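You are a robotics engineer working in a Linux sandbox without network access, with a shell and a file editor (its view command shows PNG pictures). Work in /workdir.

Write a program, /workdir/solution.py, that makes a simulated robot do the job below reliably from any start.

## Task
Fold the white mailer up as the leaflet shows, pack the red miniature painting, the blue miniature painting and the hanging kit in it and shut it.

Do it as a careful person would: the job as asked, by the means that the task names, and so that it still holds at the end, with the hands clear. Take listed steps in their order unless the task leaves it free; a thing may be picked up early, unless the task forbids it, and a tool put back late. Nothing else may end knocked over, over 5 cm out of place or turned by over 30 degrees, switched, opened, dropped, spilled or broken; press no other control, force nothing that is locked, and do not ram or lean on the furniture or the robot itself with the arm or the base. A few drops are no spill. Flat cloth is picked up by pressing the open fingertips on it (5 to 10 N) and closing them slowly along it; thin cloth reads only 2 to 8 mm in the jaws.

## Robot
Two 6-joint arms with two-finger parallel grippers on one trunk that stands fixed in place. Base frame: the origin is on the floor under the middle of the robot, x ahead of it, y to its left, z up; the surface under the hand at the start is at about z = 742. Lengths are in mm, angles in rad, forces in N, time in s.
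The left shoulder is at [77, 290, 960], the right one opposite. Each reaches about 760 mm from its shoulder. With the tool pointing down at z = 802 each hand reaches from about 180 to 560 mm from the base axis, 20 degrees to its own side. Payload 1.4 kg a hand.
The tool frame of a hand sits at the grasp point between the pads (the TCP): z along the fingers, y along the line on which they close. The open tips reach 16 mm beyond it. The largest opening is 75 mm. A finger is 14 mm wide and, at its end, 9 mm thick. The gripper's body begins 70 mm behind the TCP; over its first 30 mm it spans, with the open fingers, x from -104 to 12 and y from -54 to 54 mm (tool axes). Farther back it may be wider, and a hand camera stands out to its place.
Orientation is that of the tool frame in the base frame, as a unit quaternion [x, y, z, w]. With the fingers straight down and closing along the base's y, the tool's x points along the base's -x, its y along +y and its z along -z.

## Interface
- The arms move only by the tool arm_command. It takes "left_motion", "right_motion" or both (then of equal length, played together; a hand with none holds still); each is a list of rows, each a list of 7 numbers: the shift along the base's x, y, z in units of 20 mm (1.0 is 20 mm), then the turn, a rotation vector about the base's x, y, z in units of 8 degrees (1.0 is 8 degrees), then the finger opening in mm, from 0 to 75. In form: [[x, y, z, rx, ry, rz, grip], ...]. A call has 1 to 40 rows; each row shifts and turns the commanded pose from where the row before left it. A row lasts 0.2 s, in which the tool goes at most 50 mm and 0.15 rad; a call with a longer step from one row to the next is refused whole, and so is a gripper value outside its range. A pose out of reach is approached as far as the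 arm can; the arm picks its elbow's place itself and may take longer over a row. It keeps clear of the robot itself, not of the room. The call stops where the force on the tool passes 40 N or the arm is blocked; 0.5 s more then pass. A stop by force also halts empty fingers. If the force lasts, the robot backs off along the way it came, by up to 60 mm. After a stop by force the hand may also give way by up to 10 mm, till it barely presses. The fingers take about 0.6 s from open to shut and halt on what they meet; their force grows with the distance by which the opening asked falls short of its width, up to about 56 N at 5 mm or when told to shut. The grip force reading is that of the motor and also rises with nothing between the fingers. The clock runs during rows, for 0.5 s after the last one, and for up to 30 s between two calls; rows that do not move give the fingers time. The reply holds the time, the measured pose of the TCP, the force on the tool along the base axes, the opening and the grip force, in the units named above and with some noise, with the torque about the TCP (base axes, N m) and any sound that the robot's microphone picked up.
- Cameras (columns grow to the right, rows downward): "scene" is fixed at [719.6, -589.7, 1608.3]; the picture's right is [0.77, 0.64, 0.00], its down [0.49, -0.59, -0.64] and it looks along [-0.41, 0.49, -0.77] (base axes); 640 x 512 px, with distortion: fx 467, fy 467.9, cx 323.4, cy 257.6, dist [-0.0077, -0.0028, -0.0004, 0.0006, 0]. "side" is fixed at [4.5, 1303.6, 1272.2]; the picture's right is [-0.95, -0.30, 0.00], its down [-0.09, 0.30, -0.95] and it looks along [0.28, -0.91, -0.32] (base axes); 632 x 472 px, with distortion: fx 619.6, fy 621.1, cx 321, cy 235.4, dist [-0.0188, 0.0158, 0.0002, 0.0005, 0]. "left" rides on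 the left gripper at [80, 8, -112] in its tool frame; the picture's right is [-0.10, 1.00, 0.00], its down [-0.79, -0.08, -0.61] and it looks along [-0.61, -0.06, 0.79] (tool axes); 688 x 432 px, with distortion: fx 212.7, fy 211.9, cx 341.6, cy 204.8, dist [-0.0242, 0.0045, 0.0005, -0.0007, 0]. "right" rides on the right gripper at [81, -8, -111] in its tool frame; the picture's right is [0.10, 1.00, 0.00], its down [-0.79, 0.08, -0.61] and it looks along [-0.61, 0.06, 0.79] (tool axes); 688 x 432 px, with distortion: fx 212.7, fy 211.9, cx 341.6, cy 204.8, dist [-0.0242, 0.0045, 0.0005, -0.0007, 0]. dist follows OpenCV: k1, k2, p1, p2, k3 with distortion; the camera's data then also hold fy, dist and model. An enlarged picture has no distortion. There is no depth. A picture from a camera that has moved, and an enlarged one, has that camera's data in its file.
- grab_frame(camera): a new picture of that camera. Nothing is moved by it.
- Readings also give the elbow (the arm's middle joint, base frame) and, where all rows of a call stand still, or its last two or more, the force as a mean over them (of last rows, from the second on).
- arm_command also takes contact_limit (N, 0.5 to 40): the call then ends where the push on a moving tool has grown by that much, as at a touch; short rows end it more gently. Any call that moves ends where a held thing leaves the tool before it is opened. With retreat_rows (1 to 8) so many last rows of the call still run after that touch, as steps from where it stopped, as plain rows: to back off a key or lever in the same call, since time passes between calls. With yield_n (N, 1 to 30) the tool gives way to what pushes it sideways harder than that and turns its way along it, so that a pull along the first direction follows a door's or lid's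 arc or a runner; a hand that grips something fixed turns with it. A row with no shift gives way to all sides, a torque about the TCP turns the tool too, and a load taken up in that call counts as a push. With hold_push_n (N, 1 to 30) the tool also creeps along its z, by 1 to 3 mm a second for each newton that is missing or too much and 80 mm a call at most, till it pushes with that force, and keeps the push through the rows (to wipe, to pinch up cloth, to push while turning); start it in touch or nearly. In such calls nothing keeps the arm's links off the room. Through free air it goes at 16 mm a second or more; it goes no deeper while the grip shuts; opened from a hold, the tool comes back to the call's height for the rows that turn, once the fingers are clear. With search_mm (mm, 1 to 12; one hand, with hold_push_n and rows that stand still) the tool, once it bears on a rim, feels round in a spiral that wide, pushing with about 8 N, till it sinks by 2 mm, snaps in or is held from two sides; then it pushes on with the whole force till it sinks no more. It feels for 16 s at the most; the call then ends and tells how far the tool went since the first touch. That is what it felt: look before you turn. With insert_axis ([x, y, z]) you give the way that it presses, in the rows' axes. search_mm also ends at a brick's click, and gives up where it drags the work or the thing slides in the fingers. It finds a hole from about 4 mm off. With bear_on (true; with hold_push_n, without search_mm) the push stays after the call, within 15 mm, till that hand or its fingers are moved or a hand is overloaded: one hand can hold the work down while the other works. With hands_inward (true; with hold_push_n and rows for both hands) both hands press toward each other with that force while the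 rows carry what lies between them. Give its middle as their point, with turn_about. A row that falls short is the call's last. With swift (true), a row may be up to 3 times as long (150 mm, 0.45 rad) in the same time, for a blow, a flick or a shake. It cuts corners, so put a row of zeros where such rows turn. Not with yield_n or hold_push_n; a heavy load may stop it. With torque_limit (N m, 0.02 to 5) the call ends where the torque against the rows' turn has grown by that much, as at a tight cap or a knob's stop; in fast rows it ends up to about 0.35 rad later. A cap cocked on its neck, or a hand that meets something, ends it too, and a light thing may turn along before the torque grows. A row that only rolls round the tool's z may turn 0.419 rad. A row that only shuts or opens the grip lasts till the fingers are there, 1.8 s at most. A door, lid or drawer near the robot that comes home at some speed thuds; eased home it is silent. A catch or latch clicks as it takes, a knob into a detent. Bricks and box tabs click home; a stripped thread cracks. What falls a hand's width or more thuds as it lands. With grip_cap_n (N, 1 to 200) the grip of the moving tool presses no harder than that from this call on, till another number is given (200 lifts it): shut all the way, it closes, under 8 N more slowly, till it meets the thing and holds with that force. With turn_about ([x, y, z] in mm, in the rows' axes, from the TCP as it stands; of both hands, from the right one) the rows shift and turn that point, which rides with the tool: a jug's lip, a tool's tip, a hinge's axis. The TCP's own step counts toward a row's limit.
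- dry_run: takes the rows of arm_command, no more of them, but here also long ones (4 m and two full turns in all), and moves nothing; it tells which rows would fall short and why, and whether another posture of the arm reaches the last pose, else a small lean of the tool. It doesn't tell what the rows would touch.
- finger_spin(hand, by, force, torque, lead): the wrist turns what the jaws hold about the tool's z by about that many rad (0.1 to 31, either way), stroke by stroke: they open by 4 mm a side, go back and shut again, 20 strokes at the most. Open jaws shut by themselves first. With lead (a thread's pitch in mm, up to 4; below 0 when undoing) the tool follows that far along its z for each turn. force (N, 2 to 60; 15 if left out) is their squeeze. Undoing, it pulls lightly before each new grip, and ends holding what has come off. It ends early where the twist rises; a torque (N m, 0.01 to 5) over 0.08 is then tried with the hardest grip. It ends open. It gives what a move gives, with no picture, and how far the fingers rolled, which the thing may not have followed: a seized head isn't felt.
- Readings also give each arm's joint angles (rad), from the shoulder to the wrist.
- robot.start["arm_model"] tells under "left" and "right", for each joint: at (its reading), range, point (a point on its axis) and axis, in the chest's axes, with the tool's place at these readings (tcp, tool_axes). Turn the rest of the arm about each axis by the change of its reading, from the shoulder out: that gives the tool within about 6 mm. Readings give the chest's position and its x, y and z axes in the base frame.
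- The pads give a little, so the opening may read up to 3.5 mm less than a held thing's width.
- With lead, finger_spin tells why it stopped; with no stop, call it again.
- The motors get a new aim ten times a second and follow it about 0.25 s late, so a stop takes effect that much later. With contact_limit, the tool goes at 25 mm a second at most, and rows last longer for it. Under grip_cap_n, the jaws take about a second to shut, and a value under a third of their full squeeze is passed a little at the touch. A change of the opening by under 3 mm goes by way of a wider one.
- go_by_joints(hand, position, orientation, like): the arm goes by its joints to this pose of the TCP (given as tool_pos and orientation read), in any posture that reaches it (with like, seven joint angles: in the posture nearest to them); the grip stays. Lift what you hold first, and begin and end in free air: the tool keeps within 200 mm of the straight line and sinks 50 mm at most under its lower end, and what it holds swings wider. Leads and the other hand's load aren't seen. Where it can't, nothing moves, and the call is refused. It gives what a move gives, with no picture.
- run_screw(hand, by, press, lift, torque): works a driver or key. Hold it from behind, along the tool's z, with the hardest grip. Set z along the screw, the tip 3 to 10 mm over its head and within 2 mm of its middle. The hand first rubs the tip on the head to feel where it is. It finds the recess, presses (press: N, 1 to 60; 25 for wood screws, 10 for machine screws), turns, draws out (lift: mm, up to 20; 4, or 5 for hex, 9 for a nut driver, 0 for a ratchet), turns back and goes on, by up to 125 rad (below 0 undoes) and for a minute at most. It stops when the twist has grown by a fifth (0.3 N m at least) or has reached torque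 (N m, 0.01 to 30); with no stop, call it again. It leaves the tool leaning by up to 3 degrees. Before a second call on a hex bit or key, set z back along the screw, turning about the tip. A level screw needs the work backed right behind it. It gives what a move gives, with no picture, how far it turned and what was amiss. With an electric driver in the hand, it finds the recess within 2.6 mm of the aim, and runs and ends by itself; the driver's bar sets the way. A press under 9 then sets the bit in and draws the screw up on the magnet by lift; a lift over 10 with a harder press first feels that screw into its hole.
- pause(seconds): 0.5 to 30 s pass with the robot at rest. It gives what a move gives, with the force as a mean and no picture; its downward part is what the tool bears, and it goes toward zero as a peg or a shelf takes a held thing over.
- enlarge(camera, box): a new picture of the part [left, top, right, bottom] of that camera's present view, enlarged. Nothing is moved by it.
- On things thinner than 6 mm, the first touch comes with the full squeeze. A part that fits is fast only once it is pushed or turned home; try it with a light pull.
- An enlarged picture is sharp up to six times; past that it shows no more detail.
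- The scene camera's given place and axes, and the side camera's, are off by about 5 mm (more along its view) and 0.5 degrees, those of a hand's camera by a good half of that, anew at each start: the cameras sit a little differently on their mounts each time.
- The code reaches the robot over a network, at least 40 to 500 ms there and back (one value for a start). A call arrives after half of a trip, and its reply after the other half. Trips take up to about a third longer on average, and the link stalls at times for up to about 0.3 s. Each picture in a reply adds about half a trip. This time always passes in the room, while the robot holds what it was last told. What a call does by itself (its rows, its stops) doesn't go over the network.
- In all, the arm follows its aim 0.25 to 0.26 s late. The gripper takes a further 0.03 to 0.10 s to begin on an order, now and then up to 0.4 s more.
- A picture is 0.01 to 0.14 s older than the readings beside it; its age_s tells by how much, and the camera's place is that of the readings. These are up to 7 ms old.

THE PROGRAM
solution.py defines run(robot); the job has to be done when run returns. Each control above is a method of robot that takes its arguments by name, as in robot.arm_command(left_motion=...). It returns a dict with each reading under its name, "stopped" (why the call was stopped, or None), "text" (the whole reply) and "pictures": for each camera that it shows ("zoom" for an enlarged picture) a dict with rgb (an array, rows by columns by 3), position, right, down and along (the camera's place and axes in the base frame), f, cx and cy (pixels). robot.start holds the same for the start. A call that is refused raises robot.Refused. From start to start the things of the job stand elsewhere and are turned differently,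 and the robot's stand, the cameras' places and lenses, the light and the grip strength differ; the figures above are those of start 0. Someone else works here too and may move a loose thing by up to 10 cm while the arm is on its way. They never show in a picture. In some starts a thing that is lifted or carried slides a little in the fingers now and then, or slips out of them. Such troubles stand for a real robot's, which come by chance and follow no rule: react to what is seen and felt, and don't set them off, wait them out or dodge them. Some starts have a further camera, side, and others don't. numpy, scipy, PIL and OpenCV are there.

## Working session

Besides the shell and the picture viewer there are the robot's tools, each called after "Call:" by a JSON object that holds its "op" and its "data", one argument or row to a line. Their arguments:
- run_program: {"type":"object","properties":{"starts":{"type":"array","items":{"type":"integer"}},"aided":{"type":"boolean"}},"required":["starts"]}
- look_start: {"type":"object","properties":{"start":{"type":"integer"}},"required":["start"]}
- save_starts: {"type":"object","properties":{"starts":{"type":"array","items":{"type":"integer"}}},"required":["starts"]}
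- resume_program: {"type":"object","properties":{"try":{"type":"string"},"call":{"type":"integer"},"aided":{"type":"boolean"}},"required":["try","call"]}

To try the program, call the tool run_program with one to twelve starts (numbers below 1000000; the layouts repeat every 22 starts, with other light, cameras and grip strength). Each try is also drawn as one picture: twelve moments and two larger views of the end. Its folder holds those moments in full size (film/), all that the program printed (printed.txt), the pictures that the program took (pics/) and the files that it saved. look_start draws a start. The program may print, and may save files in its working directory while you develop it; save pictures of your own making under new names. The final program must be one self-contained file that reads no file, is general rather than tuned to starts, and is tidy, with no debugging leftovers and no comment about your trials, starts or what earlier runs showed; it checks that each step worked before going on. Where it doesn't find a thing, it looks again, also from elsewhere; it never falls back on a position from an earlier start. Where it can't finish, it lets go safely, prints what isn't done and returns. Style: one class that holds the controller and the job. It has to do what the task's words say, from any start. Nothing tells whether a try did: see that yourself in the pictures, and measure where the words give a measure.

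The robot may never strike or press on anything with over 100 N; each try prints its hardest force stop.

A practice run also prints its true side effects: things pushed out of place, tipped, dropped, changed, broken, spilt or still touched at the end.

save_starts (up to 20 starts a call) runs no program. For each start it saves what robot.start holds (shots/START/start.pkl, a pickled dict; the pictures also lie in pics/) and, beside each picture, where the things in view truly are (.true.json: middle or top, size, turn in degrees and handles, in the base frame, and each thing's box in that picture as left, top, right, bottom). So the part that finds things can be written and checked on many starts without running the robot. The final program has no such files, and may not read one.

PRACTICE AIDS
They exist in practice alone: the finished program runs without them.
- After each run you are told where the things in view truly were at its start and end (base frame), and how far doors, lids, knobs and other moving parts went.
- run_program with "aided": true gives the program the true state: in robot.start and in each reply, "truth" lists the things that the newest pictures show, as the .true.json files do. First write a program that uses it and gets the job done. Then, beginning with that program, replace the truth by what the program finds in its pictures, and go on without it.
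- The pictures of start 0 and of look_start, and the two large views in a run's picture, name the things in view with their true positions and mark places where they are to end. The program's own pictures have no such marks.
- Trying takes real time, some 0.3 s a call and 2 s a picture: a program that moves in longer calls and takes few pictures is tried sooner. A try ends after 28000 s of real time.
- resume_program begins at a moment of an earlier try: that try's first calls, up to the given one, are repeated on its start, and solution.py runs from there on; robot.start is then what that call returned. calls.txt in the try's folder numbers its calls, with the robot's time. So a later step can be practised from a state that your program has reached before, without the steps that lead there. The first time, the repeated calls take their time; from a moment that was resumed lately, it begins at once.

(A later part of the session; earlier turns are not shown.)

```bash
cd /workdir; sed -n 1,270p src/e_fold.py
```

```text
    # ------------------------------------------------------------ folding

    @staticmethod
    def sided(hand, x, y, heading=0.0):
        """A frame on the table, written for the right hand and mirrored for the left."""
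        return flat(SIGN[hand] * x, y, SIGN[hand] * heading)

    def press(self, hand, goal, frame, push, opening=None, across=0.0):
        """Comes down on a pose from just above it, then builds up a downward push without sliding."""
        self.move({hand: (up(12) @ goal, opening)}, frame, settle=2)
        self.move({hand: [up(-6) @ goal] * 3}, frame, step=7)
        return self.move({hand: Stop(goal, None, (0, 0, -push), across)}, frame, step=8)

    def standing(self, hand, point, lean, pitch, roll):
        """The pose at which shut fingertips stand on a point of the mailer's upper face."""
        x, y, _ = carry(self.box, (*point, 0))
        goal = self.aim(hand, (SIGN[hand] * x, y, CARD), lean, pitch, roll)
        return up(np.abs(goal[2, :2]) @ (6, PAD)) @ goal

    def pinning(self, hand, goal):
        """A place above a standing pose, and the stop that presses there as hard as the soft wrist allows."""
        joints = self.motor_joints(hand, goal)[0]
        sag = norm((self.order_pose(hand, joints + self.wind_up(hand, joints, (0, 0, -15), 0, 0)) - goal)[:3, 3]) / 15
        return up(50) @ goal @ up(-35), Stop(goal, None, (0, 0, -min(24, 105 / sag)))

    def card(self, bend, names=PANELS):
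        """Panels at the given angles as a hull."""
        poses, parts = self.panel_poses({**self.bend, **bend}), {}
        for name in names:
            rim = self.rim(name, 8)[0]
            rings = [rim.mean(0) + share * (rim[::skip] - rim.mean(0)) for share, skip in ((1, 1), (.7, 2), (.35, 4))]
            parts[name] = carry(self.box @ poses[name], np.concatenate(rings)), CARD / 2
        return parts

    @staticmethod
    def on_side(outer, rolled, along, off):
        """(x, z) of a point on the right side's inner wall, `off` from its outer face."""
        whole = outer + rolled
        return (np.array([93.5, CARD / 2]) + polar(73, outer) + polar(6.5, outer + rolled / 2)
                + polar(along, whole) + polar(off, whole - 90))

    def finger(self, hand, place, push, lean, pitch, roll):
        """A stop with the inner edge of the shut fingertips at (x, z), pushing with a force in that plane."""
        across = -PAD * np.sign(np.cos(np.radians(roll)))
        return Stop(self.aim(hand, (place[0], 0, place[1]), lean, pitch, roll, across), 0,
                    (SIGN[hand] * push[0], 0, push[1]), across)

    def behind(self, hand, angle, normal, axial, *stance):
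        """A stop with the fingers behind the edge of a wall whose crease is the frame's y axis."""
        place = polar(WALL, angle) + polar(CARD / 2, angle - 90) + (0, CARD / 2) - polar(18, max(90, angle))
        return self.finger(hand, place, polar(normal, angle + 90) - polar(axial, angle), *stance)

    def on_front(self, hand, lean, pitch, roll, radius=42, tilt=0, push=(0, 0)):
        """A stop with the front wall between the jaws and the floor tilted up about its back crease."""
        x, z = polar(113, tilt) + polar(radius, 90 - lean)
        goal = flat(0, 56.5, -90 * SIGN[hand]) @ self.aim(hand, (x, 0, z), lean, pitch, roll)
        return Stop(goal, None, (0, -push[0], push[1]))

    def behind_back(self, angle, lean, normal, axial):
        """A stop with the left fingertips behind the back wall, just below the lid's crease."""
        stop = self.finger('left', polar(62, angle) + polar(CARD / 2, angle - 90) + (0, CARD / 2),
                           polar(normal, angle + 90) - polar(axial, angle), lean, 10, 0)
        frame = flat(0, 56.5, -90)
        return stop._replace(pose=frame @ stop.pose, push=frame[:3, :3] @ stop.push)

    def lifting(self, hand, side, *stance):
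        """The moves that flick the front wall up by friction on its edge, and those that then bend it over."""
        def at(x, z, lean=-3, push=(0, 0)):
            return self.finger(hand, (x, z), push, lean, *stance)

        def placed(along, stops):
            frame = self.box @ flat(side * along, -56.5, -90 * SIGN[hand])
            return [stop._replace(pose=frame @ stop.pose, push=frame[:3, :3] @ stop.push) for stop in stops]

        flick = placed(-26, [at(81, 60), at(81, 8), at(81, -4), at(73, -1, -3, (-8.5, -4)), at(73, -1, -3, (-6.5, -4)),
                             at(73, 10, -3, (-6.5, 0))]
                       + [at(*polar(WALL, angle), lean, polar(normal, angle + 90) - polar(6, angle))
                          for angle, normal, lean in ((25, 1.7, 0), (52, 2.7, 5))] + [at(66, 38, 5), at(85, 25, 8)])
        stroke = placed(60, [at(85, 60, 8), at(85, 25, 8), at(82, 8, 8)] + [self.behind(hand, *stop, *stance) for stop in (
            (22, 0, 3, 8), (45, 2.4, 3, 10), (70, 3.4, 1, 12), (95, 5, 1, 15), (108, 6, 2, 15), (85, 2, 0, 15),
            (50, 0, 0, 12))] + [at(60, 110, 8)])
        return flick, stroke

    def plan_front(self, tried):
        """Ways to lift the front wall, best first: the stances, the lifting hand, its moves, and the other's."""
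        swept = [self.card({'front': angle}, ('front', 'left front ear', 'right front ear')) for angle in (60, 90, 120)]
        lifts, plans = [], []
        for lift in itertools.product(HANDS, (1, -1), (-8, -20, 5, 20), (0, 180)):
            flick, stroke = self.lifting(*lift)
            keys = [flick[1], flick[7], stroke[2], stroke[7]]
            room = min(30, *(self.margin(lift[0], stop.pose) for stop in keys)) - abs(lift[2] + 5) / 5
            lifts.append((room, lift, flick, stroke))
        for room, lift, flick, stroke in sorted(lifts, key=lambda lift: -lift[0])[:8]:
            hand, side = lift[:2]
            lifters = [self.hull(hand, self.wound(hand, stop), 0) for stop in (flick[4], flick[7], stroke[7])]
            for stance in itertools.product((55, 40, 20), (0, 25, -20), (0, 45)):
                goal = self.standing(OTHER[hand], (-42 * side, 22), *stance)
                above, pin = self.pinning(OTHER[hand], goal)
                holders = [self.hull(OTHER[hand], place, 0) for place in (goal, self.wound(OTHER[hand], pin))]
                if all(lifters) and all(holders):
                    gaps = [(self.gap(holder, lifter) - 45) / 2 for lifter in lifters for holder in holders]
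                    gaps += [2 * self.gap(holders[0], card) for card in swept] + [self.trunk_gap(holders[1]) - 10]
                    gaps += [self.margin(OTHER[hand], place) for place in (goal, above)]
                    worth = min(room, *gaps) - pin.push[2] - 6 * tried.count(lift) - 10 * tried.count(stance)
                    plans.append((worth, [lift, stance], hand, flick, stroke, above, pin))
        return sorted(plans, key=lambda plan: -plan[0])

    def lift_front(self, hand, flick, stroke, above, pin):
        holder = OTHER[hand]
        self.travel({holder: (above, 0)})
        if self.press(holder, pin.pose, np.eye(4), -pin.push[2]):
            if self.bend['front'] < 15:
                self.travel({hand: flick[0]})
                self.move({hand: flick[1]}, settle=1)
                for first, last, step in ((2, 3, 5), (3, 5, 12), (5, 8, 6), (8, 10, 15)):
                    self.move({hand: flick[first:last]}, step=step)
                self.note('flicked')
            else:
                self.travel({hand: stroke[0]})
            self.move({hand: stroke[1:3]}, step=20)
            self.move({hand: stroke[3:8]}, step=12)
            self.note('stroked')
            self.move({hand: stroke[8:]}, step=20)
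        self.move({holder: [pin.pose, up(12) @ pin.pose, above]})

    def shove(self):
        """Slides the flat mailer toward a handier place, with the fingertips of both hands standing on it."""
        start = unflat(self.box)
        way = np.array([60, 415]) - start[:2]
        way *= min(1, 70 / norm(way))
        goals = {hand: self.aim(hand, (SIGN[hand] * start[0] + 80, start[1], CARD + 4), 30, 10, 45) for hand in HANDS}
        self.travel({hand: (up(30) @ goal, 0) for hand, goal in goals.items()})
        self.move(goals, step=10)
        self.move({hand: [Stop(goal, None, (0, 0, -6)), Stop(flat(*way) @ goal, None, (*(way * 2.5 / norm(way)), -6)),
                          flat(*way) @ goal, up(40) @ flat(*way) @ goal] for hand, goal in goals.items()}, step=10)
        self.box = flat(*way) @ self.box
        self.note('shoved')

    def raise_front(self):
        """Lifts the front wall off the table and creases it, so that the mailer can be held by it."""
        tried = []
        for _ in range(7):
            for worth, stances, hand, flick, stroke, above, pin in self.plan_front(tried)[:40]:
                if self.can_do((OTHER[hand], self.way(OTHER[hand], above) + [pin.pose, pin]),
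                               (hand, self.way(hand, flick[0]) + flick[1:] + stroke)):
                    tried += stances
                    self.note('plan', worth, stances, pin.push)
                    self.lift_front(hand, flick, stroke, above, pin)
                    self.look({'front': 55})
                    break
            else:
                self.shove()
                self.recheck('front')
            if self.bend['front'] > 35:
                return
        raise Failure('the front wall could not be lifted')

    def route(self, goal):
        """Poses of the mailer on its way to a goal: it first slides there, then turns."""
        start = unflat(self.box)
        count, turn = int(norm(goal[:2] - start[:2]) / 40) + 1, wrap(goal[2] - start[2])
        slide = np.linspace(start, (*goal[:2], start[2]), count + 1)
        return [flat(*place) for place in np.r_[slide, np.linspace(slide[-1], slide[-1] + (0, 0, turn),
                                                                   int(abs(turn) / 6) + 2)[1:]]]

    def has_card(self, hand):
        return 1 < self.reading[f'{hand}_width'] < 6

    def pinch_front(self, hand, pitch, roll):
        lean = np.clip(88 - self.bend['front'], 0, 30)
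        self.travel({hand: (self.on_front(hand, lean, pitch, roll, 115).pose, 55)}, self.box)
        self.move({hand: self.on_front(hand, lean, pitch, roll)}, self.box, settle=1)
        self.jaws(hand, 0)

    def pull(self, hand, pitch, roll, route, lean):
        """Takes the mailer along a route by its front wall, lifted a little."""
        grip = self.on_front(hand, lean, pitch, roll).pose
        self.move({hand: [up(8) @ place @ grip for place in route + route[-1:]] + [route[-1] @ grip]}, step=25, turn=.1)
        self.box = route[-1]

    def release_front(self, hand, pitch, roll, lean):
        self.jaws(hand, 45)
        self.move({hand: self.on_front(hand, lean, pitch, roll, 115)}, self.box)

    def drag(self, goal, last, hands, keep):
        """Brings the mailer to a goal in as many grips as it takes. With `keep`, the last grip stays."""
        for _ in range(8):
            if not keep and self.lies_at(goal, 20, 8):
                return
            route, lean = self.route(np.array(goal, float)), np.clip(88 - self.bend['front'], 0, 20)

            def length(stance):
                return len(list(itertools.takewhile(lambda place: min(
                    self.margin(stance[0], place @ self.on_front(stance[0], lean, *stance[1:], radius).pose, 45)
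                    for radius in (42, 115)) > 8, route)))

            stances = [last] + list(itertools.product(hands, (0, 15, -15, 30), (180, 0)))
            stance = last if length(last) == len(route) else max(stances, key=length)
            hand, count = stance[0], length(stance)
            self.note('drag', stance, count, len(route))
            if not count:
                break
            self.travel({OTHER[hand]: self.aim(OTHER[hand], (420, 300, 230), 0, 0, 20)})
            self.pinch_front(*stance)
            if self.has_card(hand):
                self.pull(*stance, route[:count], lean)
                self.bend['front'] = 90 - lean
            if keep and stance == last and count == len(route) and self.has_card(hand):
                self.look({}, [OTHER[hand]])
                arrived, self.box = self.lies_at(goal, 14, 7), route[-1]
                if arrived:
                    return
            self.release_front(*stance, lean)
            self.recheck('front')
        raise Failure('the mailer could not be turned')

    def fold_back(self):
        """The right hand holds the front wall throughout; the lid points to the left."""
        crease = self.box @ flat(0, 56.5, -90)

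        def tilted(tilt, lean, normal=0):
            return self.on_front('right', lean, 30, 0, 42, tilt, polar(normal, tilt + 90))

        def left(x, z, lean, pitch=0):
            return self.aim('left', (x, 0, z), lean, pitch, 0, PAD)

        if self.bend['back'] < 25:
            self.travel({'left': (left(60, 80, 48), 0)}, crease)
            self.press('left', left(32, 4, 52), crease, 15)
            self.move({'right': [tilted(30, 0, 1.5), tilted(60, -5, 2.5), tilted(85, -12, 4), tilted(100, -16, 4.5)]},
                      self.box, step=15, turn=.08)
            self.note('rolled')
            self.move({'right': [tilted(80, -8, 2), tilted(50, 0)]}, self.box, step=20, turn=.1)
            self.move({'left': [left(32, 8, 52), left(130, 45, 52), left(270, 60, 58, 10), left(280, 20, 58, 10)]},
                      crease, step=40)
            self.move({'right': [tilted(25, 0), tilted(0, 0)]}, self.box, step=20, turn=.1)
        else:
            self.travel({'left': (left(280, 40, 58, 10), 0)}, crease)
        self.move({'right': tilted(0, -5, -4)}, self.box, step=20, turn=.1)
        self.note('down')
        self.move({'left': left(110, 20, 60, 10)}, crease, step=40)
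        for *stop, lean, against in ((45, 60, 0, 0, -5, 0), (70, 58, 2, 1.5, -5, 1), (92, 50, 5, 3, -3, 3),
                                     (115, 40, 6, 3, 20, 2), (140, 30, 7, 2, 48, 0), (168, 25, 10, 0, 55, 0)):
            self.move({'left': self.behind_back(*stop),
                       'right': self.on_front('right', lean, 30, 0, push=(-against, -5))}, self.box, step=15, turn=.08)
        self.note('over')
        self.call('pause', seconds=30)
        self.move({'left': [self.behind_back(*stop) for stop in ((140, 30, 3, 0), (110, 42, 1, 0), (80, 50, 0, 0))]
                   + [flat(0, 56.5, -90) @ left(45, 20, 50, 10)]}, self.box)
        self.note('back set')

    def fold_front(self):
        """The left fingertips stand on the table behind the back wall, so that the mailer cannot slide."""
        self.press('left', self.aim('left', (16, 0, 0), 50, 10, 0, PAD), self.box @ flat(0, 56.5, -90), 12)
        self.move({'right': [self.on_front('right', lean, 30, 0, push=(0, -push))
                             for lean, push in ((20, 3), (-22, 6), (10, 2))]}, self.box, step=15, turn=.1)
        self.release_front('right', 30, 0, 10)
        self.note('free')
        crease = self.box @ flat(25, -56.5, -90)
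        self.move({'right': [(self.aim('right', (75, 0, z), 5, 15), 0) for z in (95, 40)]}, crease)
        for stop in ((60, 0, 0, 5), (78, 2.5, 2, 3), (97, 5, 3.5, 5), (120, 6, 3, 12), (145, 7, 2, 18), (168, 8.5, 1, 20)):
            self.move({'right': self.behind('right', *stop, 15, 0)}, crease, step=12, turn=.08)
        self.note('over')
        self.call('pause', seconds=30)
        self.move({'right': [self.behind('right', *stop, 15, 0) for stop in ((140, 3, 0, 18), (110, 1, 0, 12), (80, 0, 0, 5))]
                   + [self.aim('right', (30, 0, 120), 5, 15)]}, crease)
        self.note('front set')
        self.move({'left': [self.box @ flat(0, 56.5, -90) @ self.aim('left', (x, 0, z), 50, 10, 0, PAD)
                            for x, z in ((16, 0), (30, 15), (120, 80))]})
```

```bash
cd /workdir; sed -n 270,510p src/e_fold.py
```

```text
                            for x, z in ((16, 0), (30, 15), (120, 80))]})

    def stand_walls(self):
        """Stands the back and the front wall up."""
        ears = {f'{hand} {wall} ear': -22 for hand in HANDS for wall in ('front', 'back')}
        for _ in range(3):
            self.drag(SIDEWAYS, ('right', 30, 0), HANDS[::-1], True)
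            self.fold_back()
            self.fold_front()
            self.look({'back': 85, 'front': 92, **ears})
            if self.bend['back'] > 68 and self.bend['front'] > 72:
                self.mark('walls')
                self.drag(STRAIGHT, ('right', 0, 180), ['right'], False)
                self.recheck(*ears)
                return
        raise Failure('the front and back walls do not stay up')

    def touch(self, hand, point, normal, push, lean, pitch=0.0, roll=0.0, opening=0.0, finger=0):
        """A stop with fingertips on a face with this normal, pushing into it; written for the right hand.

        It is both fingertips, shut, or one of them (finger 1: the outer or far one, -1: the other).
        """
        axes, across = self.aim('right', (0, 0, 0), lean, pitch, roll)[:3, :2], finger * (opening + PAD) / 2
        middle = point + axes @ (np.clip(3 * normal @ axes, -1, 1) * (6, PAD / 2 if finger else PAD))
        return Stop(self.aim(hand, middle, lean, pitch, roll, across), opening, -push * normal * (SIGN[hand], 1, 1), across)

    def on_panel(self, hand, name, bend, x, y, off, push, *stance, face=-1):
        """A stop on a panel's outer face (-1) or its inner one, at a point of the blank; written for the right hand."""
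        bend = {**self.bend, **{key.replace(hand, 'right'): self.bend[key] for key in PANELS if hand in key}, **bend}
        motion = self.panel_poses(bend)[name]
        return self.touch(hand, carry(motion, (x, y, face * (CARD / 2 + off))), face * motion[:3, 2], push, *stance)

    def on_wall(self, hand, angle):
        """The pose for holding the front wall, leaning at this angle, near the hand's own end of it."""
        return self.box @ pose(spin('x', 90 - angle), (0, -56.5, CARD / 2)) @ self.aim(hand, (50, 0, 50), 42, 0, 90)

    def grab_front(self, hand, place):
        """Takes hold of the front wall, stands it upright, slides the mailer to its place and presses it down there."""
        for _ in range(3):
            goal = self.on_wall(hand, self.bend['front'])
            self.travel({hand: (up(60) @ goal, 60)})
            self.move({hand: goal}, settle=2)
            self.jaws(hand, 0)
            if self.has_card(hand):
                stops = [goal, self.on_wall(hand, 87)]
                self.bend['front'] = 87
                if self.lies_at(place, 7, 3):
                    self.move({hand: [Stop(stop, None, (0, 0, -8)) for stop in stops]}, step=8)
                    return
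                self.box = flat(*place)
                self.move({hand: [up(2) @ stop for stop in stops[1:] + [self.on_wall(hand, 87)] * 2]}, step=15)
                self.bear_down(hand)
                self.look({}, [OTHER[hand]])
                if self.has_card(hand):
                    return
            self.let_go(hand)
            self.recheck('front')
        raise Failure('the front wall could not be gripped')

    def bear_down(self, hand):
        self.move({hand: Stop(self.on_wall(hand, 87), None, (0, 0, -8))}, step=10)

    def let_go(self, hand):
        goal = self.on_wall(hand, 87)
        self.move({hand: [goal, (goal, 50), (goal, 50), (goal, 50), up(70) @ goal]})

    def fold_back_ear(self, hand):
        """Swings the ear round. The hand leans well out till its finger plates are ahead of the lid's wing."""
        angles, *course = np.transpose([(-15, 14, 54, 0, 3), (10, 15, 55, 6, 0), (35, 17, 53, 18, -9),
                                        (60, 19, 50, 29, -14), (85, 24, 52, 38, -15), (110, 31, 52, 46, -12),
                                        (128, 35, 48, 49, -4), (145, 30, 30, 47, 3), (162, 20, 14, 45, 2)])

        def at(angle, off=0, force=1):
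            height, *stance = (np.interp(angle, angles, values) for values in course)
            stop = self.on_panel(hand, 'right back ear', {'right back ear': angle}, 131, 56.5 + height, off,
                                 force * (0.8 + angle / 75), *stance)
            return stop._replace(push=stop.push + (0, 0, force * np.interp(angle, (0, 30, 90, 140), (0, 1, 1, 0))))

        start = self.bend[f'{hand} back ear']
        first = at(start, 13, 0).pose
        self.travel({hand: (up(25) @ first @ up(-80), 0)}, self.box)
        self.move({hand: first}, self.box, settle=1)
        self.move({hand: [at(start)] + [at(angle) for angle in angles[1:] if angle > start]}, self.box, step=12, turn=.1)
        self.note('back ear over')
        self.call('pause', seconds=3)
        self.move({hand: [at(145, 0, .5), at(128, 0, 0), at(110, 2, 0), at(85, 8, 0), at(85, 14, 0).pose @ up(-90)]},
                  self.box, step=15)
        self.note('back ear set')

    def fold_front_ear(self, hand):
        """Swings the ear round with the far finger of the open jaws, then squeezes it against its wall.

        While the ear points toward the robot, the finger meets its tip, which sticks, and follows the tip's arc.
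        """
        def at(angle, force, off=0, lift=0):
            if angle > 5:
                place = (*((90, -56.5) + polar(40, angle) + polar(CARD / 2 + off, angle - 90)), 35 + lift)
            else:
                place = (*((77 + angle / 5, -61 - off) + polar(52, angle)), 30 + lift)
            push, across = polar(force, angle + 90), 37.5 + PAD * (1 + np.cos(np.radians(angle))) / 2
            goal = self.aim(hand, place, 45, 0, 90, across, -6 * np.sin(np.radians(angle)))
            return Stop(goal, 75, (SIGN[hand] * push[0], push[1], 0), across)

        start = self.bend[f'{hand} front ear']
        stops = ((-45, 1), (-28, 1), (-12, 1.2), (4, 1.2), (35, 1.4), (70, 2.2), (100, 2.6), (130, 3))
        self.travel({hand: at(start, 0, 18, 80)}, self.box)
        self.move({hand: at(start, 0, 18)}, self.box, settle=1)
        self.move({hand: [at(start, 0)] + [at(*stop) for stop in stops if stop[0] > start + 4]}, self.box, step=12)
        self.move({hand: [(self.aim(hand, (x, -55, 35), 45, 0, 90), opening)
                          for x, opening in ((58, 60), (55, 40), (55, 20))]}, self.box, step=8)
        self.jaws(hand, 0, 15)
        self.note('front ear over')
        self.move({hand: [(self.aim(hand, (55, -55, z), 45, 0, 90), 75) for z in (35, 35, 35, 35, 110)]
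                   + [self.aim(hand, (200, -30, 120), 45, 0, 45)]}, self.box, grip_cap_n=200)
        self.note('front ear set')

    def tuck_ears(self, hand):
        """Folds in both ears at one end, while the other hand holds the front wall."""
        folds = {f'{hand} back ear': self.fold_back_ear, f'{hand} front ear': self.fold_front_ear}
        for _ in range(7):
            left = [ear for ear in folds if self.bend[ear] < 74]
            if not left:
                return
            folds[left[0]](hand)
            self.look({**{name: self.bend[name] for name in ('back', *folds)}, left[0]: 95}, [hand])
        raise Failure(f'the {left[0]} does not stay in')

    def nudge_back(self, hand):
        """Stands the back wall nearly upright by pushing on the lid's wing."""
        start = self.bend['back']
        face = np.sign(start - 85)

        def at(angle, off=0, push=0, x=122):
            return self.on_panel(hand, 'right wing', {'back': angle}, x, 196, off, push, 50, 8, 0, face=face)

        self.travel({hand: at(start, 25, 0, 185)}, self.box)
        self.move({hand: [at(start, 25), at(start), at(85, 0, .5)]}, self.box, step=12)
        self.move({hand: [at(85 + 9 * face)]}, self.box, step=5)
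        self.move({hand: [at(85 + 9 * face, 5), at(85 + 9 * face, 5, 0, 190)]}, self.box, step=20)
        self.note('nudged')

    def roll_side(self, hand):
        """Scoops the side strip up while the other hand tips the mailer, and rolls it over the ears."""
        def on(outer, rolled, along, lean, opening=0, force=0, drag=0, off=0):
            across, whole = -opening / 2 - np.interp(rolled, (70, 110), (PAD, 0)), outer + rolled
            x, z = self.on_side(outer, rolled, along, CARD / 2 + off)
            push = polar(force, whole + 90) + polar(drag, whole)
            return Stop(self.aim(hand, (x, -8, z), lean, 22, 0, across), opening, (SIGN[hand] * push[0], 0, push[1]), across)

        outer, rolled = self.bend[f'{hand} outer'], self.bend[f'{hand} top'] + self.bend[f'{hand} inner']
        if outer < 25:
            edge, grip = self.box @ self.sided(hand, -93.5, 0), self.on_wall(OTHER[hand], 87)
            self.travel({hand: on(18, 0, 110, 50)}, self.box)
            self.move({OTHER[hand]: [grip, up(1) @ edge @ pose(spin('y', -10 * SIGN[hand]), (0, 0, 0)) @ inv(edge) @ grip]},
                      turn=.06)
            self.move({hand: [on(7, 0, 95, 55), on(9, 0, 42, 55)]}, self.box, step=20)
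            self.move({OTHER[hand]: [grip, Stop(grip, None, (0, 0, -8))]}, turn=.06, step=10)
            self.note('down')
            stops = [(22, 0, 40, 52, 0, 1.8), (38, 0, 36, 45, 0, 1, -.5), (58, 0, 30, 35, 20, 1.4, -1),
                     (76, 0, 26, 28, 45, 1.8, -1), (88, 0, 24, 22, 55, 2)]
            rolled = 0
        else:
            rolled = min(rolled, 100)
            lean = np.interp(outer + rolled, (40, 90, 170), (45, 22, 5))
            self.travel({hand: on(outer, rolled, 26, lean, 55, off=35)}, self.box)
            stops = [(outer, rolled, 26, lean, 55), (88, rolled, 24, np.interp(rolled, (0, 80), (22, 5)), 55, 3)]
        self.move({hand: [on(*stop) for stop in stops]}, self.box, step=12, turn=.08)
        self.note('up')
        for stop in ((15, 24, 22, 55, 7, -3), (32, 23, 20, 55, 12, -3), (55, 24, 13, 55, 9, 0), (80, 24, 5, 55, 8, 2),
                     (100, 24, 2, 55, 8, 3), (118, 28, 0, 55, 9, 3), (137, 33, 0, 52, 8, 3), (157, 36, 0, 38, 5, 2)):
            if stop[0] >= rolled:
                self.move({hand: on(90, *stop)}, self.box, step=10, turn=.08)
                if stop[0] == 100:
                    self.call('pause', seconds=25)
                self.note(f'side {stop[0]}')

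    def lock_side(self, hand):
        """Squeezes the rolled wall until its tabs are over their slots, then strokes them down till they click."""
        def at(z):
            return self.aim(hand, (92, -12, z), -6, 23)

        clicks = self.clicks
        self.move({hand: (at(38), 38)}, self.box, step=6)
        for force in (12, 15, 10, 17):
            self.move({hand: [(at(20), 34)]}, self.box, step=6)
            width = self.jaws(hand, 0, force)
            self.note('squeezed')
            if width < 3:
                break
            if self.clicks == clicks:
                self.move({hand: [Stop(at(16), None, (0, 0, -min(25, 2 * force)))] * 3}, self.box, step=5)
                self.note('stroked')
                self.move({hand: [at(15), (at(15), 24), at(15), at(15)]}, self.box, step=8)
            if self.clicks > clicks:
                break
        self.move({hand: [(at(17), 40), at(17), at(17), at(100)]}, self.box, grip_cap_n=200)

    def seat_side(self, hand):
        """Presses on the ridge of the rolled wall, so that its tabs go all the way home."""
        goal = self.aim(hand, (87, -12, 78), 0, 23)
        self.move({hand: [(up(20) @ goal, 0)] * 4 + [goal]}, self.box, step=10)
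        self.move({hand: [Stop(goal, None, (0, 0, -27))] * 5}, self.box, step=10)
        self.note('seating')
        self.move({hand: [goal, up(25) @ goal]}, self.box, step=15)
        self.note('seated')

    def double_wall(self, hand):
        """Rolls the side strip into a double wall and locks it, while the other hand holds the front wall."""
        rolled = {f'{hand} {name}': 90 for name in ('outer', 'top', 'inner')}
        for _ in range(4):
            for _ in range(3):
                if not 82 < self.bend['back'] < 89.5:
                    self.nudge_back(hand)
                    self.look({'back': 85}, [hand])
            clicks = self.clicks
            self.mark(f'{hand} ears')
            self.roll_side(hand)
            self.lock_side(hand)
            self.seat_side(hand)
            self.look(rolled, [hand])
            if self.clicks > clicks and self.bend[f'{hand} outer'] > 80:
                self.bend.update({**rolled, f'{hand} front ear': 90, f'{hand} back ear': 90})
                return
            self.bear_down(OTHER[hand])
        raise Failure(f'the {hand} wall does not lock')

    def fold_ends(self):
        """Tucks in the four ears, then makes both side walls."""
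        for hand, steps in (('right', [self.tuck_ears]), ('left', [self.tuck_ears, self.double_wall]),
                            ('right', [self.tuck_ears, self.double_wall])):
            self.grab_front(OTHER[hand], STRAIGHT)
            for step in steps:
                step(hand)
            self.let_go(OTHER[hand])
            self.recheck('back', *[f'{side} {wall} ear' for side in HANDS for wall in ('front', 'back')
                                   if self.bend[f'{side} outer'] < 25])
            self.mark(f'{hand} end {len(steps)}')
```

```bash
cd /workdir; cat src/e_goods.py src/f_lid.py src/g_job.py
```

```text
    # ------------------------------------------------------------ handling the goods

    def grasp(self, hand, turn, lean):
        """The tool's pose in the frame of one of the goods, with the jaws across its short side."""
        return flat(0, 0, turn) @ self.aim(hand, (0, 0, 3 + abs(lean) / 12), lean, 0, 90)

    def elbow_room(self, hand, goal, card):
        """How good a pose is for taking or laying a thing. The far side of the table is shunned: the leaflet is there."""
        hull = self.hull(hand, goal, 75)
        if hull is None:
            return -99.0
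        far = max((points[:, 1] - 0.35 * points[:, 2]).max() + radius for points, radius in hull.values())
        room = min(15, self.gap(hull, card) + 10, *(self.margin(hand, goal @ up(-back), 75) for back in (0, 80)))
        return room - max(0, far - 590) / 8

    def best_grasp(self, hand, place, leans, card):
        """The grasp that leaves the arm most room, and that room; of equal ones, that with the first lean."""
        grasps = [self.grasp(hand, turn, lean) for lean in leans for turn in (0, 180)]
        return max(((self.elbow_room(hand, place @ grasp, card), grasp) for grasp in grasps), key=lambda pair: pair[0])

    def seek(self, names):
        """Finds goods on the table, from more and more viewpoints."""
        missing = list(names)
        for stand in (REST, ((400, 380, 230), -10, 0, 0), ((200, 380, 230), 10, 15, 45), ((420, 330, 200), 0, -15, 90)):
            self.travel({hand: (self.aim(hand, *stand), 75) for hand in HANDS})
            views = [self.picture(camera) for camera in (*HANDS, 'scene')]
            for name in missing[:]:
                fits = [fit for fit in (self.spot(view, name) for view in views) if fit and fit[1] < 6]
                if fits:
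                    self.goods[name] = min(fits, key=lambda fit: fit[1])[0]
                    missing.remove(name)
            if not missing:
                return
        raise Failure(f'the {missing[0]} is not to be seen')

    def pick(self, name, packing):
        """Picks up one of the goods. Tells the hand, the grasp, and whether that is one for packing it."""
        card = self.card({})
        for _ in range(7):
            place = self.goods[name]
            hand = 'left' if place[0, 3] < self.box[0, 3] else 'right'
            room, grasp = self.best_grasp(hand, place, PACKING_LEANS, card)
            if not packing or room < 4:
                grasp = self.best_grasp(hand, place, LEANS, card)[1]
            self.travel({hand: (up(10) @ place @ grasp @ up(-80), 75)})
            fit = self.spot(self.picture(hand), name)
            if not fit or fit[1] > 4:
                self.seek([name])
                continue
            x, y, turn = unflat(inv(place) @ fit[0])
            self.goods[name] = place @ flat(x, y, wrap(turn, 180))
            self.note('spotted', name, unflat(fit[0]), fit[1], room)
            if np.hypot(x, y) > 25 or abs(wrap(turn, 180)) > 25:
                continue
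            goal = self.goods[name] @ grasp
            self.move({hand: goal @ up(-32)}, settle=1)
            self.move({hand: goal}, step=12)
            self.jaws(hand, 0, 25)
            self.load = hand, name, grasp
            self.move({hand: up(20) @ goal}, step=12)
            if self.holds():
                return hand, grasp, packing and room >= 4
            self.lay(goal)
        raise Failure(f'the {name} could not be picked up')

    def holds(self):
        hand, name, _ = self.load
        return abs(self.reading[f'{hand}_width'] + 1.5 - GOODS[name][0][1]) < 5

    def lay(self, goal):
        """Sets the held thing down on the table and draws the hand away."""
        hand = self.load[0]
        self.move({hand: goal}, step=15)
        self.jaws(hand, 75)
        self.load = None
        self.move({hand: [goal @ up(-30), up(20) @ goal @ up(-70)]})

    def parking(self, hand, name, grasp):
        """The tool's pose for laying one of the goods on a free part of the table, well to the side."""
        others = [place[:2, 3] for other, place in self.goods.items() if other != name]
        card, choices = self.card({}), []
        points = np.concatenate([points[:, :2] for points, _ in card.values()])
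        for spot in itertools.product((-400, -460, -520, -580) if hand == 'left' else (535, 580), range(320, 521, 50)):
            free = min(norm(points - spot, axis=1).min() - 80, *(norm(other - spot) - 105 for other in others), 15)
            for heading in -SIGN[hand] * np.array([70, 110, 30]) if free > -20 else ():
                place = up(1) @ flat(*spot, heading)
                room = min(free, self.best_grasp(hand, place, PACKING_LEANS[:1], card)[0])
                choices += [(min(room, self.elbow_room(hand, goal, card)), goal)
                            for goal in (place @ grasp, place @ flat(0, 0, 180) @ grasp)]
            if choices and max(room for room, _ in choices) >= 15:
                break
        if not choices:
            raise Failure(f'there is no free place for the {name}')
        self.note('parking', max(room for room, _ in choices))
        return max(choices, key=lambda choice: choice[0])[1]

    def park(self):
        """Puts the held thing aside."""
        hand = self.load[0]
        goal = self.parking(*self.load)
        self.move({hand: up(25) @ self.where(hand)})
        self.travel({hand: up(45) @ goal})
        self.lay(goal if self.holds() else up(40) @ goal)

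    def clear_table(self):
        """Puts aside those goods that lie where the mailer is going to be turned and folded."""
        for _ in range(8):
            self.seek(GOODS)
            near = [name for name, place in self.goods.items() if -340 < place[0, 3] < 500]
            if not near:
                return
            self.pick(near[0], False)
            self.park()
        raise Failure('the table could not be cleared for folding')

    def lies_inside(self, hand, name, layer):
        """Tells whether the hand's camera sees the thing inside the mailer."""
        fit = self.spot(self.picture(hand), name, CARD + 16 * layer)
        self.note('inside', name, fit and (unflat(inv(self.box) @ fit[0]), fit[1]))
        return bool(fit) and (np.abs(unflat(inv(self.box) @ fit[0])[:2]) < (65, 42)).all()

    def pack(self, name, layer):
        """Lays one of the goods on the pile in the middle of the mailer."""
        for _ in range(5):
            self.seek([name])
            hand, grasp, suitable = self.pick(name, True)
            if not suitable:
                self.park()
                continue
            goal = max((pose(spin('x', 7) @ spin('z', turn), (SIGN[hand] * 4, 11, 3)) @ grasp for turn in (0, 180)),
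                       key=lambda goal: SIGN[hand] * goal[0, 0])
            beside, over, above = (pose(np.eye(3), (SIGN[hand] * x, y, z)) @ goal
                                   for x, y, z in ((230, -10, 25), (180, -10, 92), (0, 0, 92)))
            self.travel({hand: beside}, self.box)
            if self.holds():
                self.move({hand: [over, above]}, self.box, settle=1)
                self.note('above')
                if self.holds():
                    self.move({hand: [up(CARD + 16 * layer + height) @ goal for height in (10, -2)]}, self.box, step=12)
                    self.note('laid')
                    self.jaws(hand, GOODS[name][0][1] + 8)
                self.load = None
                self.move({hand: [up(CARD) @ above, (up(20) @ above, 75)]}, self.box, step=20, grip_cap_n=200)
                if self.lies_inside(hand, name, layer):
                    del self.goods[name]
                    self.recheck('back')
                    return
            self.load = None
            self.move({hand: (up(20) @ over, 75)}, self.box, grip_cap_n=200)
        raise Failure(f'the {name} could not be packed')



    # ------------------------------------------------------------ shutting

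    def astride(self, hand, name, bend, x, y, lean):
        """The pose with an upright panel between the jaws and the fingertips at a point of the flat blank."""
        motion = self.panel_poses({**self.bend, **bend})[name]
        return motion @ pose(spin('x', -90), (0, y, 0)) @ self.aim(hand, (x, 0, 0), lean, 0, 90)

    def crease_wing(self, hand):
        """Breaks the wing's crease by turning it in the jaws."""
        def at(angle, back=0):
            return self.astride(hand, f'{hand} wing', {f'{hand} wing': angle}, 112, 186, 55) @ up(-back)

        self.travel({hand: (at(0, 75), 60)}, self.box)
        self.move({hand: at(0)}, self.box, settle=1)
        self.jaws(hand, 0, 20)
        self.move({hand: [at(25), at(52), at(52), at(24)]}, self.box, turn=.1)
        self.move({hand: [(at(24), 60), at(24), at(24), at(24, 75)]}, self.box, grip_cap_n=200)
        self.bend[f'{hand} wing'] = 20
        self.note('wing creased')

    def fold_wing(self, hand):
        """Swings the wing round with the near finger of the open jaws, then squeezes it against the lid."""
        def at(angle, force, off=0, x=131):
            return self.on_panel(hand, 'right wing', {'right wing': angle}, x, 186, off, force, 58, 0, 90, 75, -1)

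        def around(x, y, opening):
            return flat(0, y) @ self.astride(hand, 'lid', {}, x, 186, 58), opening

        if self.bend[f'{hand} wing'] < 12:
            self.crease_wing(hand)
        start = self.bend[f'{hand} wing']
        self.travel({hand: at(start, 0, 18, 190)}, self.box)
        self.move({hand: at(start, 0, 18)}, self.box, settle=1)
        self.move({hand: [at(start, 0)] + [at(*stop) for stop in ((45, 1.8), (75, 2.7), (105, 3.4), (135, 4))
                                           if stop[0] > start]}, self.box, step=12)
        self.note('wing swept')
        self.move({hand: [around(46, 0, opening) for opening in (60, 40, 20)]}, self.box, step=8)
        self.jaws(hand, 0, 15)
        self.call('pause', seconds=4)
        self.note('wing over')
        self.move({hand: [around(46, 0, 75)] * 4 + [around(x, -33, 75) for x in (46, 80, 170)]},
                  self.box, grip_cap_n=200)
        self.note('wing set')

    def crease_flap(self, hand):
        """Bends the flap over by turning it in the jaws."""
        def at(angle, back=0, lid=0):
            return self.astride(hand, 'flap', {'flap': angle, 'lid': self.bend['lid'] + lid}, 48, 268, 42) @ up(-back)

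        start = self.bend['flap']
        self.travel({hand: (at(start, 70), 60)}, self.box)
        self.move({hand: at(start)}, self.box, settle=1)
        self.jaws(hand, 0, 20)
        self.move({hand: [at(angle, 0, lid) for angle, lid in ((20, 0), (40, -3), (65, -6), (91, -10))
                          if angle > start or angle > 90]}, self.box, turn=.1)
        self.call('pause', seconds=30)
        self.note('flap over')
        self.move({hand: [at(52), (at(52), 60), at(52), at(52), at(52, 70)]}, self.box, grip_cap_n=200)
        self.note('flap set')

    def fold_until(self, hand, name, fold, wanted, enough):
        """Folds one of the lid's panels till it stays at about the wanted angle, and finds out where it stays."""
        for _ in range(3):
            if self.bend[name] < wanted - 8:
                fold(hand)
                self.look({'lid': self.bend['lid'], name: wanted}, [hand])
        if self.bend[name] < enough:
            raise Failure(f'the {name} does not stay folded')

    def ready_lid(self):
        """Folds the wings and the flap in, while the other hand holds the front wall."""
        for hand in HANDS[::-1]:
            self.grab_front(OTHER[hand], CLOSE_BY)
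            self.fold_until(hand, f'{hand} wing', self.fold_wing, 102, 84)
            if hand == 'left':
                self.fold_until(hand, 'flap', self.crease_flap, 50, 35)
            self.let_go(OTHER[hand])
            self.recheck('lid')
            self.mark(f'{hand} wing')

    def corner(self, lid, flap, near, far, gaps=(0, 0), forces=(0, 0), lean=45, x=5):
        """A stop with the left jaws astride the flap's crease: one fingertip on the flap, the other on the lid."""
        poses = self.panel_poses({**self.bend, 'back': 90, 'lid': lid, 'flap': flap})
        first, second = (carry(poses[name], (0, 240.5 + along, -CARD / 2 - gap))
                         for name, along, gap in zip(('flap', 'lid'), (near, -far), gaps))
        chord, push = second - first, forces[0] * poses['flap'][:3, 2] + forces[1] * poses['lid'][:3, 2]
        frame = pose(spin('x', np.degrees(np.arctan2(chord[2], chord[1]))), (first + second) / 2)
        opening = min(75, norm(chord))
        goal = frame @ self.aim('left', (x, (opening - norm(chord)) / 2, 0), lean, 0, 90, 0, 6)
        return Stop(goal, opening, push, opening / 2 * (forces[1] - forces[0]) / (sum(forces) + 0.01))

    def on_lid(self, lid, force, pitch, opening=75):
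        return self.on_panel('left', 'lid', {'back': 90, 'lid': lid}, 5, 200, 0, force, 35, pitch, 90, opening, 1)

    def lower_lid(self):
        """The left jaws take the lid and its flap down by their corner; the right fingers back the mailer."""
        def on_flap(lid, flap, along, force, lean, off=0, x=5):
            return self.on_panel('left', 'flap', {'back': 90, 'lid': lid, 'flap': flap}, x, 240.5 + along, off, force,
                                 lean, -3, 90, 75, -1)

        def backing(x, off):
            return self.touch('right', np.array([x, 58 + off, 22]), np.array([0, 1, 0]), 0, 58, -10)

        self.travel({'right': backing(130, 20), 'left': on_flap(-6, 50, 46, 0, 48, 20, 110)}, self.box)
        self.move({'right': backing(10, 14), 'left': on_flap(-6, 50, 46, 0, 48, 20)}, self.box)
        self.move({'right': backing(10, 2)}, self.box, step=6, settle=1)
        self.note('backed')
        stops = [on_flap(*stop) for stop in ((-6, 53, 46, 0, 48), (1, 63, 46, 1.4, 48), (6, 76, 46, 2.6, 48),
                                             (6, 90, 45, 3.8, 46), (3, 104, 44, 4.6, 45))]
        stops += [self.corner(*stop) for stop in ((5, 120, 50, 32, (0, 5), (5.5, 0)), (22, 128, 49, 38, (0, 0), (6, 4.5)),
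                                                  (38, 128, 47, 43, (0, 0), (6, 4)), (52, 128, 43, 45, (0, 0), (6, 4.5)),
                                                  (64, 126, 37, 45, (0, 0), (6, 5)))]
        for number, stop in enumerate(stops + [self.on_lid(69, 4, 20, 60), self.on_lid(79, 4, 8), self.on_lid(85, 5, 4)]):
            self.move({'left': stop}, self.box, step=10, turn=.08)
            self.note(f'lid {number}')
        self.call('pause', seconds=5)
        self.move({'right': [backing(10, 15), backing(130, 25)],
                   'left': [self.on_lid(87, 0, 4), up(60) @ self.on_lid(87, 0, 4).pose]}, self.box, step=15)

    def press_lid(self):
        self.travel({'left': (up(25) @ self.on_lid(self.bend['lid'] - 3, 0, 8).pose, 75)}, self.box)
        self.move({'left': [self.on_lid(self.bend['lid'], 2, 8), self.on_lid(90, 10, 4)]}, self.box, step=8)
        self.call('pause', seconds=5)
        self.move({'left': [self.on_lid(90, 0, 4), up(60) @ self.on_lid(90, 0, 4).pose]}, self.box, step=15)

    def shut(self):
        """Brings the lid down between the side walls, with its wings and its flap inside."""
        for _ in range(4):
            if self.bend['lid'] > 62:
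                self.press_lid()
            else:
                self.lower_lid()
            self.bend['flap'] = 87
            self.look({'lid': 92})
            if self.bend['back'] + self.bend['lid'] > 176:
                return
            self.recheck('flap', 'left wing', 'right wing')
        raise Failure('the lid does not shut')


    # ------------------------------------------------------------ the job

    def get_ready(self):
        for hand in HANDS:
            self.anchor(hand)
        self.free_blank()
        if not any(self.calibrate() for _ in range(3)):
            raise Failure('the cameras could not be matched with the arms')
        self.sync()
        self.clear_table()
        self.recheck()

    def pack_all(self):
        for layer, name in enumerate(GOODS):
            self.pack(name, layer)

    def let_all_go(self):
        """Sets down what is held and takes the hands clear."""
        if self.load and self.holds():
            self.park()
        self.play({hand: [(self.read_pose(hand), None), *[(self.read_pose(hand), 75)] * 4,
                          (up(30) @ self.read_pose(hand) @ up(-60), 75)] for hand in HANDS}, step=15, grip_cap_n=200)
        self.rest()

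    def steps(self):
        return [(self.get_ready, 'finding the things'), (self.raise_front, 'lifting the front wall'),
                (self.stand_walls, 'standing the front and back walls up'), (self.fold_ends, 'folding the side walls'),
                (self.pack_all, 'packing'), (self.ready_lid, 'folding the wings and the flap'),
                (self.shut, 'shutting the lid')]

    def work(self):
        steps = self.steps()
        try:
            while steps:
                steps[0][0]()
                self.mark(steps.pop(0)[0].__name__)
        except (Failure, self.robot.Refused) as failure:
            print(f'Stopped: {failure}. Not done: {", ".join(words for _, words in steps)}.')
            with contextlib.suppress(Failure, self.robot.Refused):
                self.let_all_go()
        else:
            print('The mailer is folded, packed and shut.')


def run(robot):
    Packer(robot).work()
```

```bash
cd /workdir; cat runs/094_start121/printed.txt | cut -c1-260; ls runs/094_start121 runs/094_start121/pics | head -100; cat runs/094_start117/printed.txt | cut -c1-220 | tail -40
```

```text
[9] c0 calibrated 2 [0.2 0.4] [-11.6 424.8 -13.5]
[9] c0 leaflet (array([-415.4,  650.4,    4.5]), [0, 0, 0])
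[83] c0 calibrated 18 [1.2 1.8 3.  2.7 1.4 2.  2.  2.9 2.  1.3 2.  2.9 2.1 2.1 2.5 2.4 2.6 2.2] [-12.3 426.6 -13.6]
[83] c0
[98] c0 spotted red miniature painting [-313.   513.7  136.4] 0.8211314877708394 15.0
[106] c0 parking 15
[123] c0 spotted blue miniature painting [-194.3  578.2   73.9] 1.2684541420238797 11.435337213483479
[131] c0 parking 15
[147] c0 spotted hanging kit [288.8 413.3  84.4] 0.6321636295251716 15.0
[155] c0 parking 15
[169] c0 seen ev532 s0.83 [-12. 426. -14.] back:0
[169] c0 get_ready
[169] c0 plan 32.83053972035532 [('left', -1, -8, 180), (55, -20, 45)] (0, 0, np.float64(-21.728289293416722))
[227] c0 flicked
[233] c0 stroked
[242] c0 seen ev530 s0.83 [-13. 426. -14.] back:0 front:-0
[242] c0 plan 28.096240634777416 [('left', -1, -20, 180), (55, 0, 0)] (0, 0, np.float64(-19.314464191432556))
[300] c0 flicked
[306] c0 stroked
[315] c0 seen ev527 s0.83 [-13. 426. -14.] back:0 front:-0
[315] c0 plan 19.870578008468 [('left', -1, -20, 180), (55, 0, 45)] (0, 0, np.float64(-19.538920595136545))
[374] c0 flicked
[380] c0 stroked
[389] c0 seen ev528 s0.82 [-12. 426. -14.] back:0 front:0
[389] c0 plan 17.534495389723553 [('left', -1, -8, 180), (55, -20, 45)] (0, 0, np.float64(-21.725574600896525))
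[441] c0 flicked
[447] c0 stroked
[456] c0 seen ev526 s0.83 [-12. 426. -14.] back:0 front:0
[456] c0 plan 10.529968296384354 [('left', -1, 5, 180), (40, 0, 45)] (0, 0, np.float64(-21.306315214074562))
[510] c0 flicked
[516] c0 stroked
[525] c0 seen ev523 s0.82 [-13. 426. -14.] back:0 front:0
[525] c0 plan 6.083985240997205 [('left', -1, -20, 180), (55, 0, 0)] (0, 0, np.float64(-19.338207282874873))
[583] c0 flicked
[589] c0 stroked
[598] c0 seen ev525 s0.82 [-12. 426. -14.] back:0 front:1
[598] c0 plan 1.5379395952321033 [('left', -1, -8, 180), (55, -20, 45)] (0, 0, np.float64(-21.732738943928325))
[659] c0 flicked
[664] c0 stroked
[674] c0 seen ev536 s0.83 [-13. 425. -14.] back:0 front:5
Stopped: the front wall could not be lifted. Not done: lifting the front wall, standing the front and back walls up, folding the side walls, packing, folding the wings and the flap, shutting the lid.
runs/094_start121:
calls.txt
film
film.png
pics
printed.txt
solution.py

runs/094_start121/pics:
000_left.json
000_left.png
000_right.json
000_right.png
000_scene.json
000_scene.png
000_side.json
000_side.png
004_left.json
004_left.png
005_right.json
005_right.png
007_scene.json
007_scene.png
009_left.json
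009_left.png
010_right.json
010_right.png
013_left.json
013_left.png
014_right.json
014_right.png
015_scene.json
015_scene.png
017_left.json
017_left.png
018_right.json
018_right.png
021_left.json
021_left.png
022_right.json
022_right.png
025_left.json
025_left.png
026_right.json
026_right.png
029_left.json
029_left.png
030_right.json
030_right.png
033_left.json
033_left.png
034_right.json
034_right.png
037_left.json
037_left.png
038_right.json
038_right.png
041_left.json
041_left.png
042_right.json
042_right.png
045_left.json
045_left.png
046_right.json
046_right.png
049_left.json
049_left.png
050_right.json
050_right.png
053_left.json
053_left.png
054_right.json
054_right.png
055_scene.json
055_scene.png
057_left.json
057_left.png
072_left.json
072_left.png
073_right.json
073_right.png
074_scene.json
074_scene.png
076_left.json
076_left.png
091_left.json
091_left.png
092_right.json
092_right.png
093_scene.json
093_scene.png
095_right.json
095_right.png
109_left.json
109_left.png
110_right.json
110_right.png
111_scene.json
111_scene.png
113_left.json
[769] c2 stroked
[776] c2 squeezed
[780] c2 stroked
[787] c2 squeezed
[791] c4 stroked
[802] c4 seating
[804] c4 seated
[806] c4 seen ev111 s0.22 [  1. 392.  -2.] back:86 right outer:87 right top:51 right inner:39
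[827] c4 seen ev237 s0.25 [  2. 392.  -2.] back:87 right outer:88 right top:43 right inner:37
[857] c4 seen ev356 s0.28 [  2. 392.  -2.] back:86 right outer:88 right top:50 right inner:37
[893] c4 seen ev282 s0.37 [  0. 396.  -2.] back:87
[893] c4 right end 2
[893] c4 fold_ends
[901] c4 spotted red miniature painting [-411.9  288.1   47.6] 0.9165901847916397 15.0
[913] c4 above
[916] c4 laid
[920] c4 inside red miniature painting (array([ 1. , 11.1,  0.8]), np.float64(0.6100896105395774))
[924] c4 seen ev295 s0.41 [  1. 400.  -2.] back:87
[932] c4 spotted blue miniature painting [-403.   420.2   73.8] 1.742674638999904 15.0
[944] c4 above
[947] c4 laid
[951] c4 inside blue miniature painting (array([-4.9, 11.3, -3. ]), np.float64(1.1957172041332975))
[955] c4 seen ev306 s0.44 [ -0. 403.  -4.] back:86
[962] c4 spotted hanging kit [531.9 323.4 120.5] 3.4433784784414403 15.0
[963] c4 spotted hanging kit [530.2 322.5 119.4] 3.1182725456669167 15.0
[976] c4 above
[978] c4 laid
[981] c4 inside hanging kit (array([ 7.7, 10.2, -1.4]), np.float64(2.171586168778649))
[984] c4 seen ev302 s0.42 [ -1. 404.  -4.] back:86
[984] c4 pack_all
[1000] c4 seen ev123 s0.25 [ -2. 350.   0.] back:86
[1014] c4 seen ev248 s0.29 [ -2. 349.   0.] back:85
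[1049] c4 wing creased
[1056] c4 wing swept
[1065] c4 wing over
[1068] c4 wing set
[1071] c4 seen ev119 s0.19 [ -2. 354.  -0.] back:87 lid:0 right wing:95
[1090] c4 seen ev244 s0.22 [ -1. 356.   0.] back:87 lid:0 right wing:99
[1121] c4 seen ev377 s0.22 [ -1. 356.  -0.] back:87 lid:0 right wing:98
Stopped: the mailer is not to be seen. Not done: folding the wings and the flap, shutting the lid.
```

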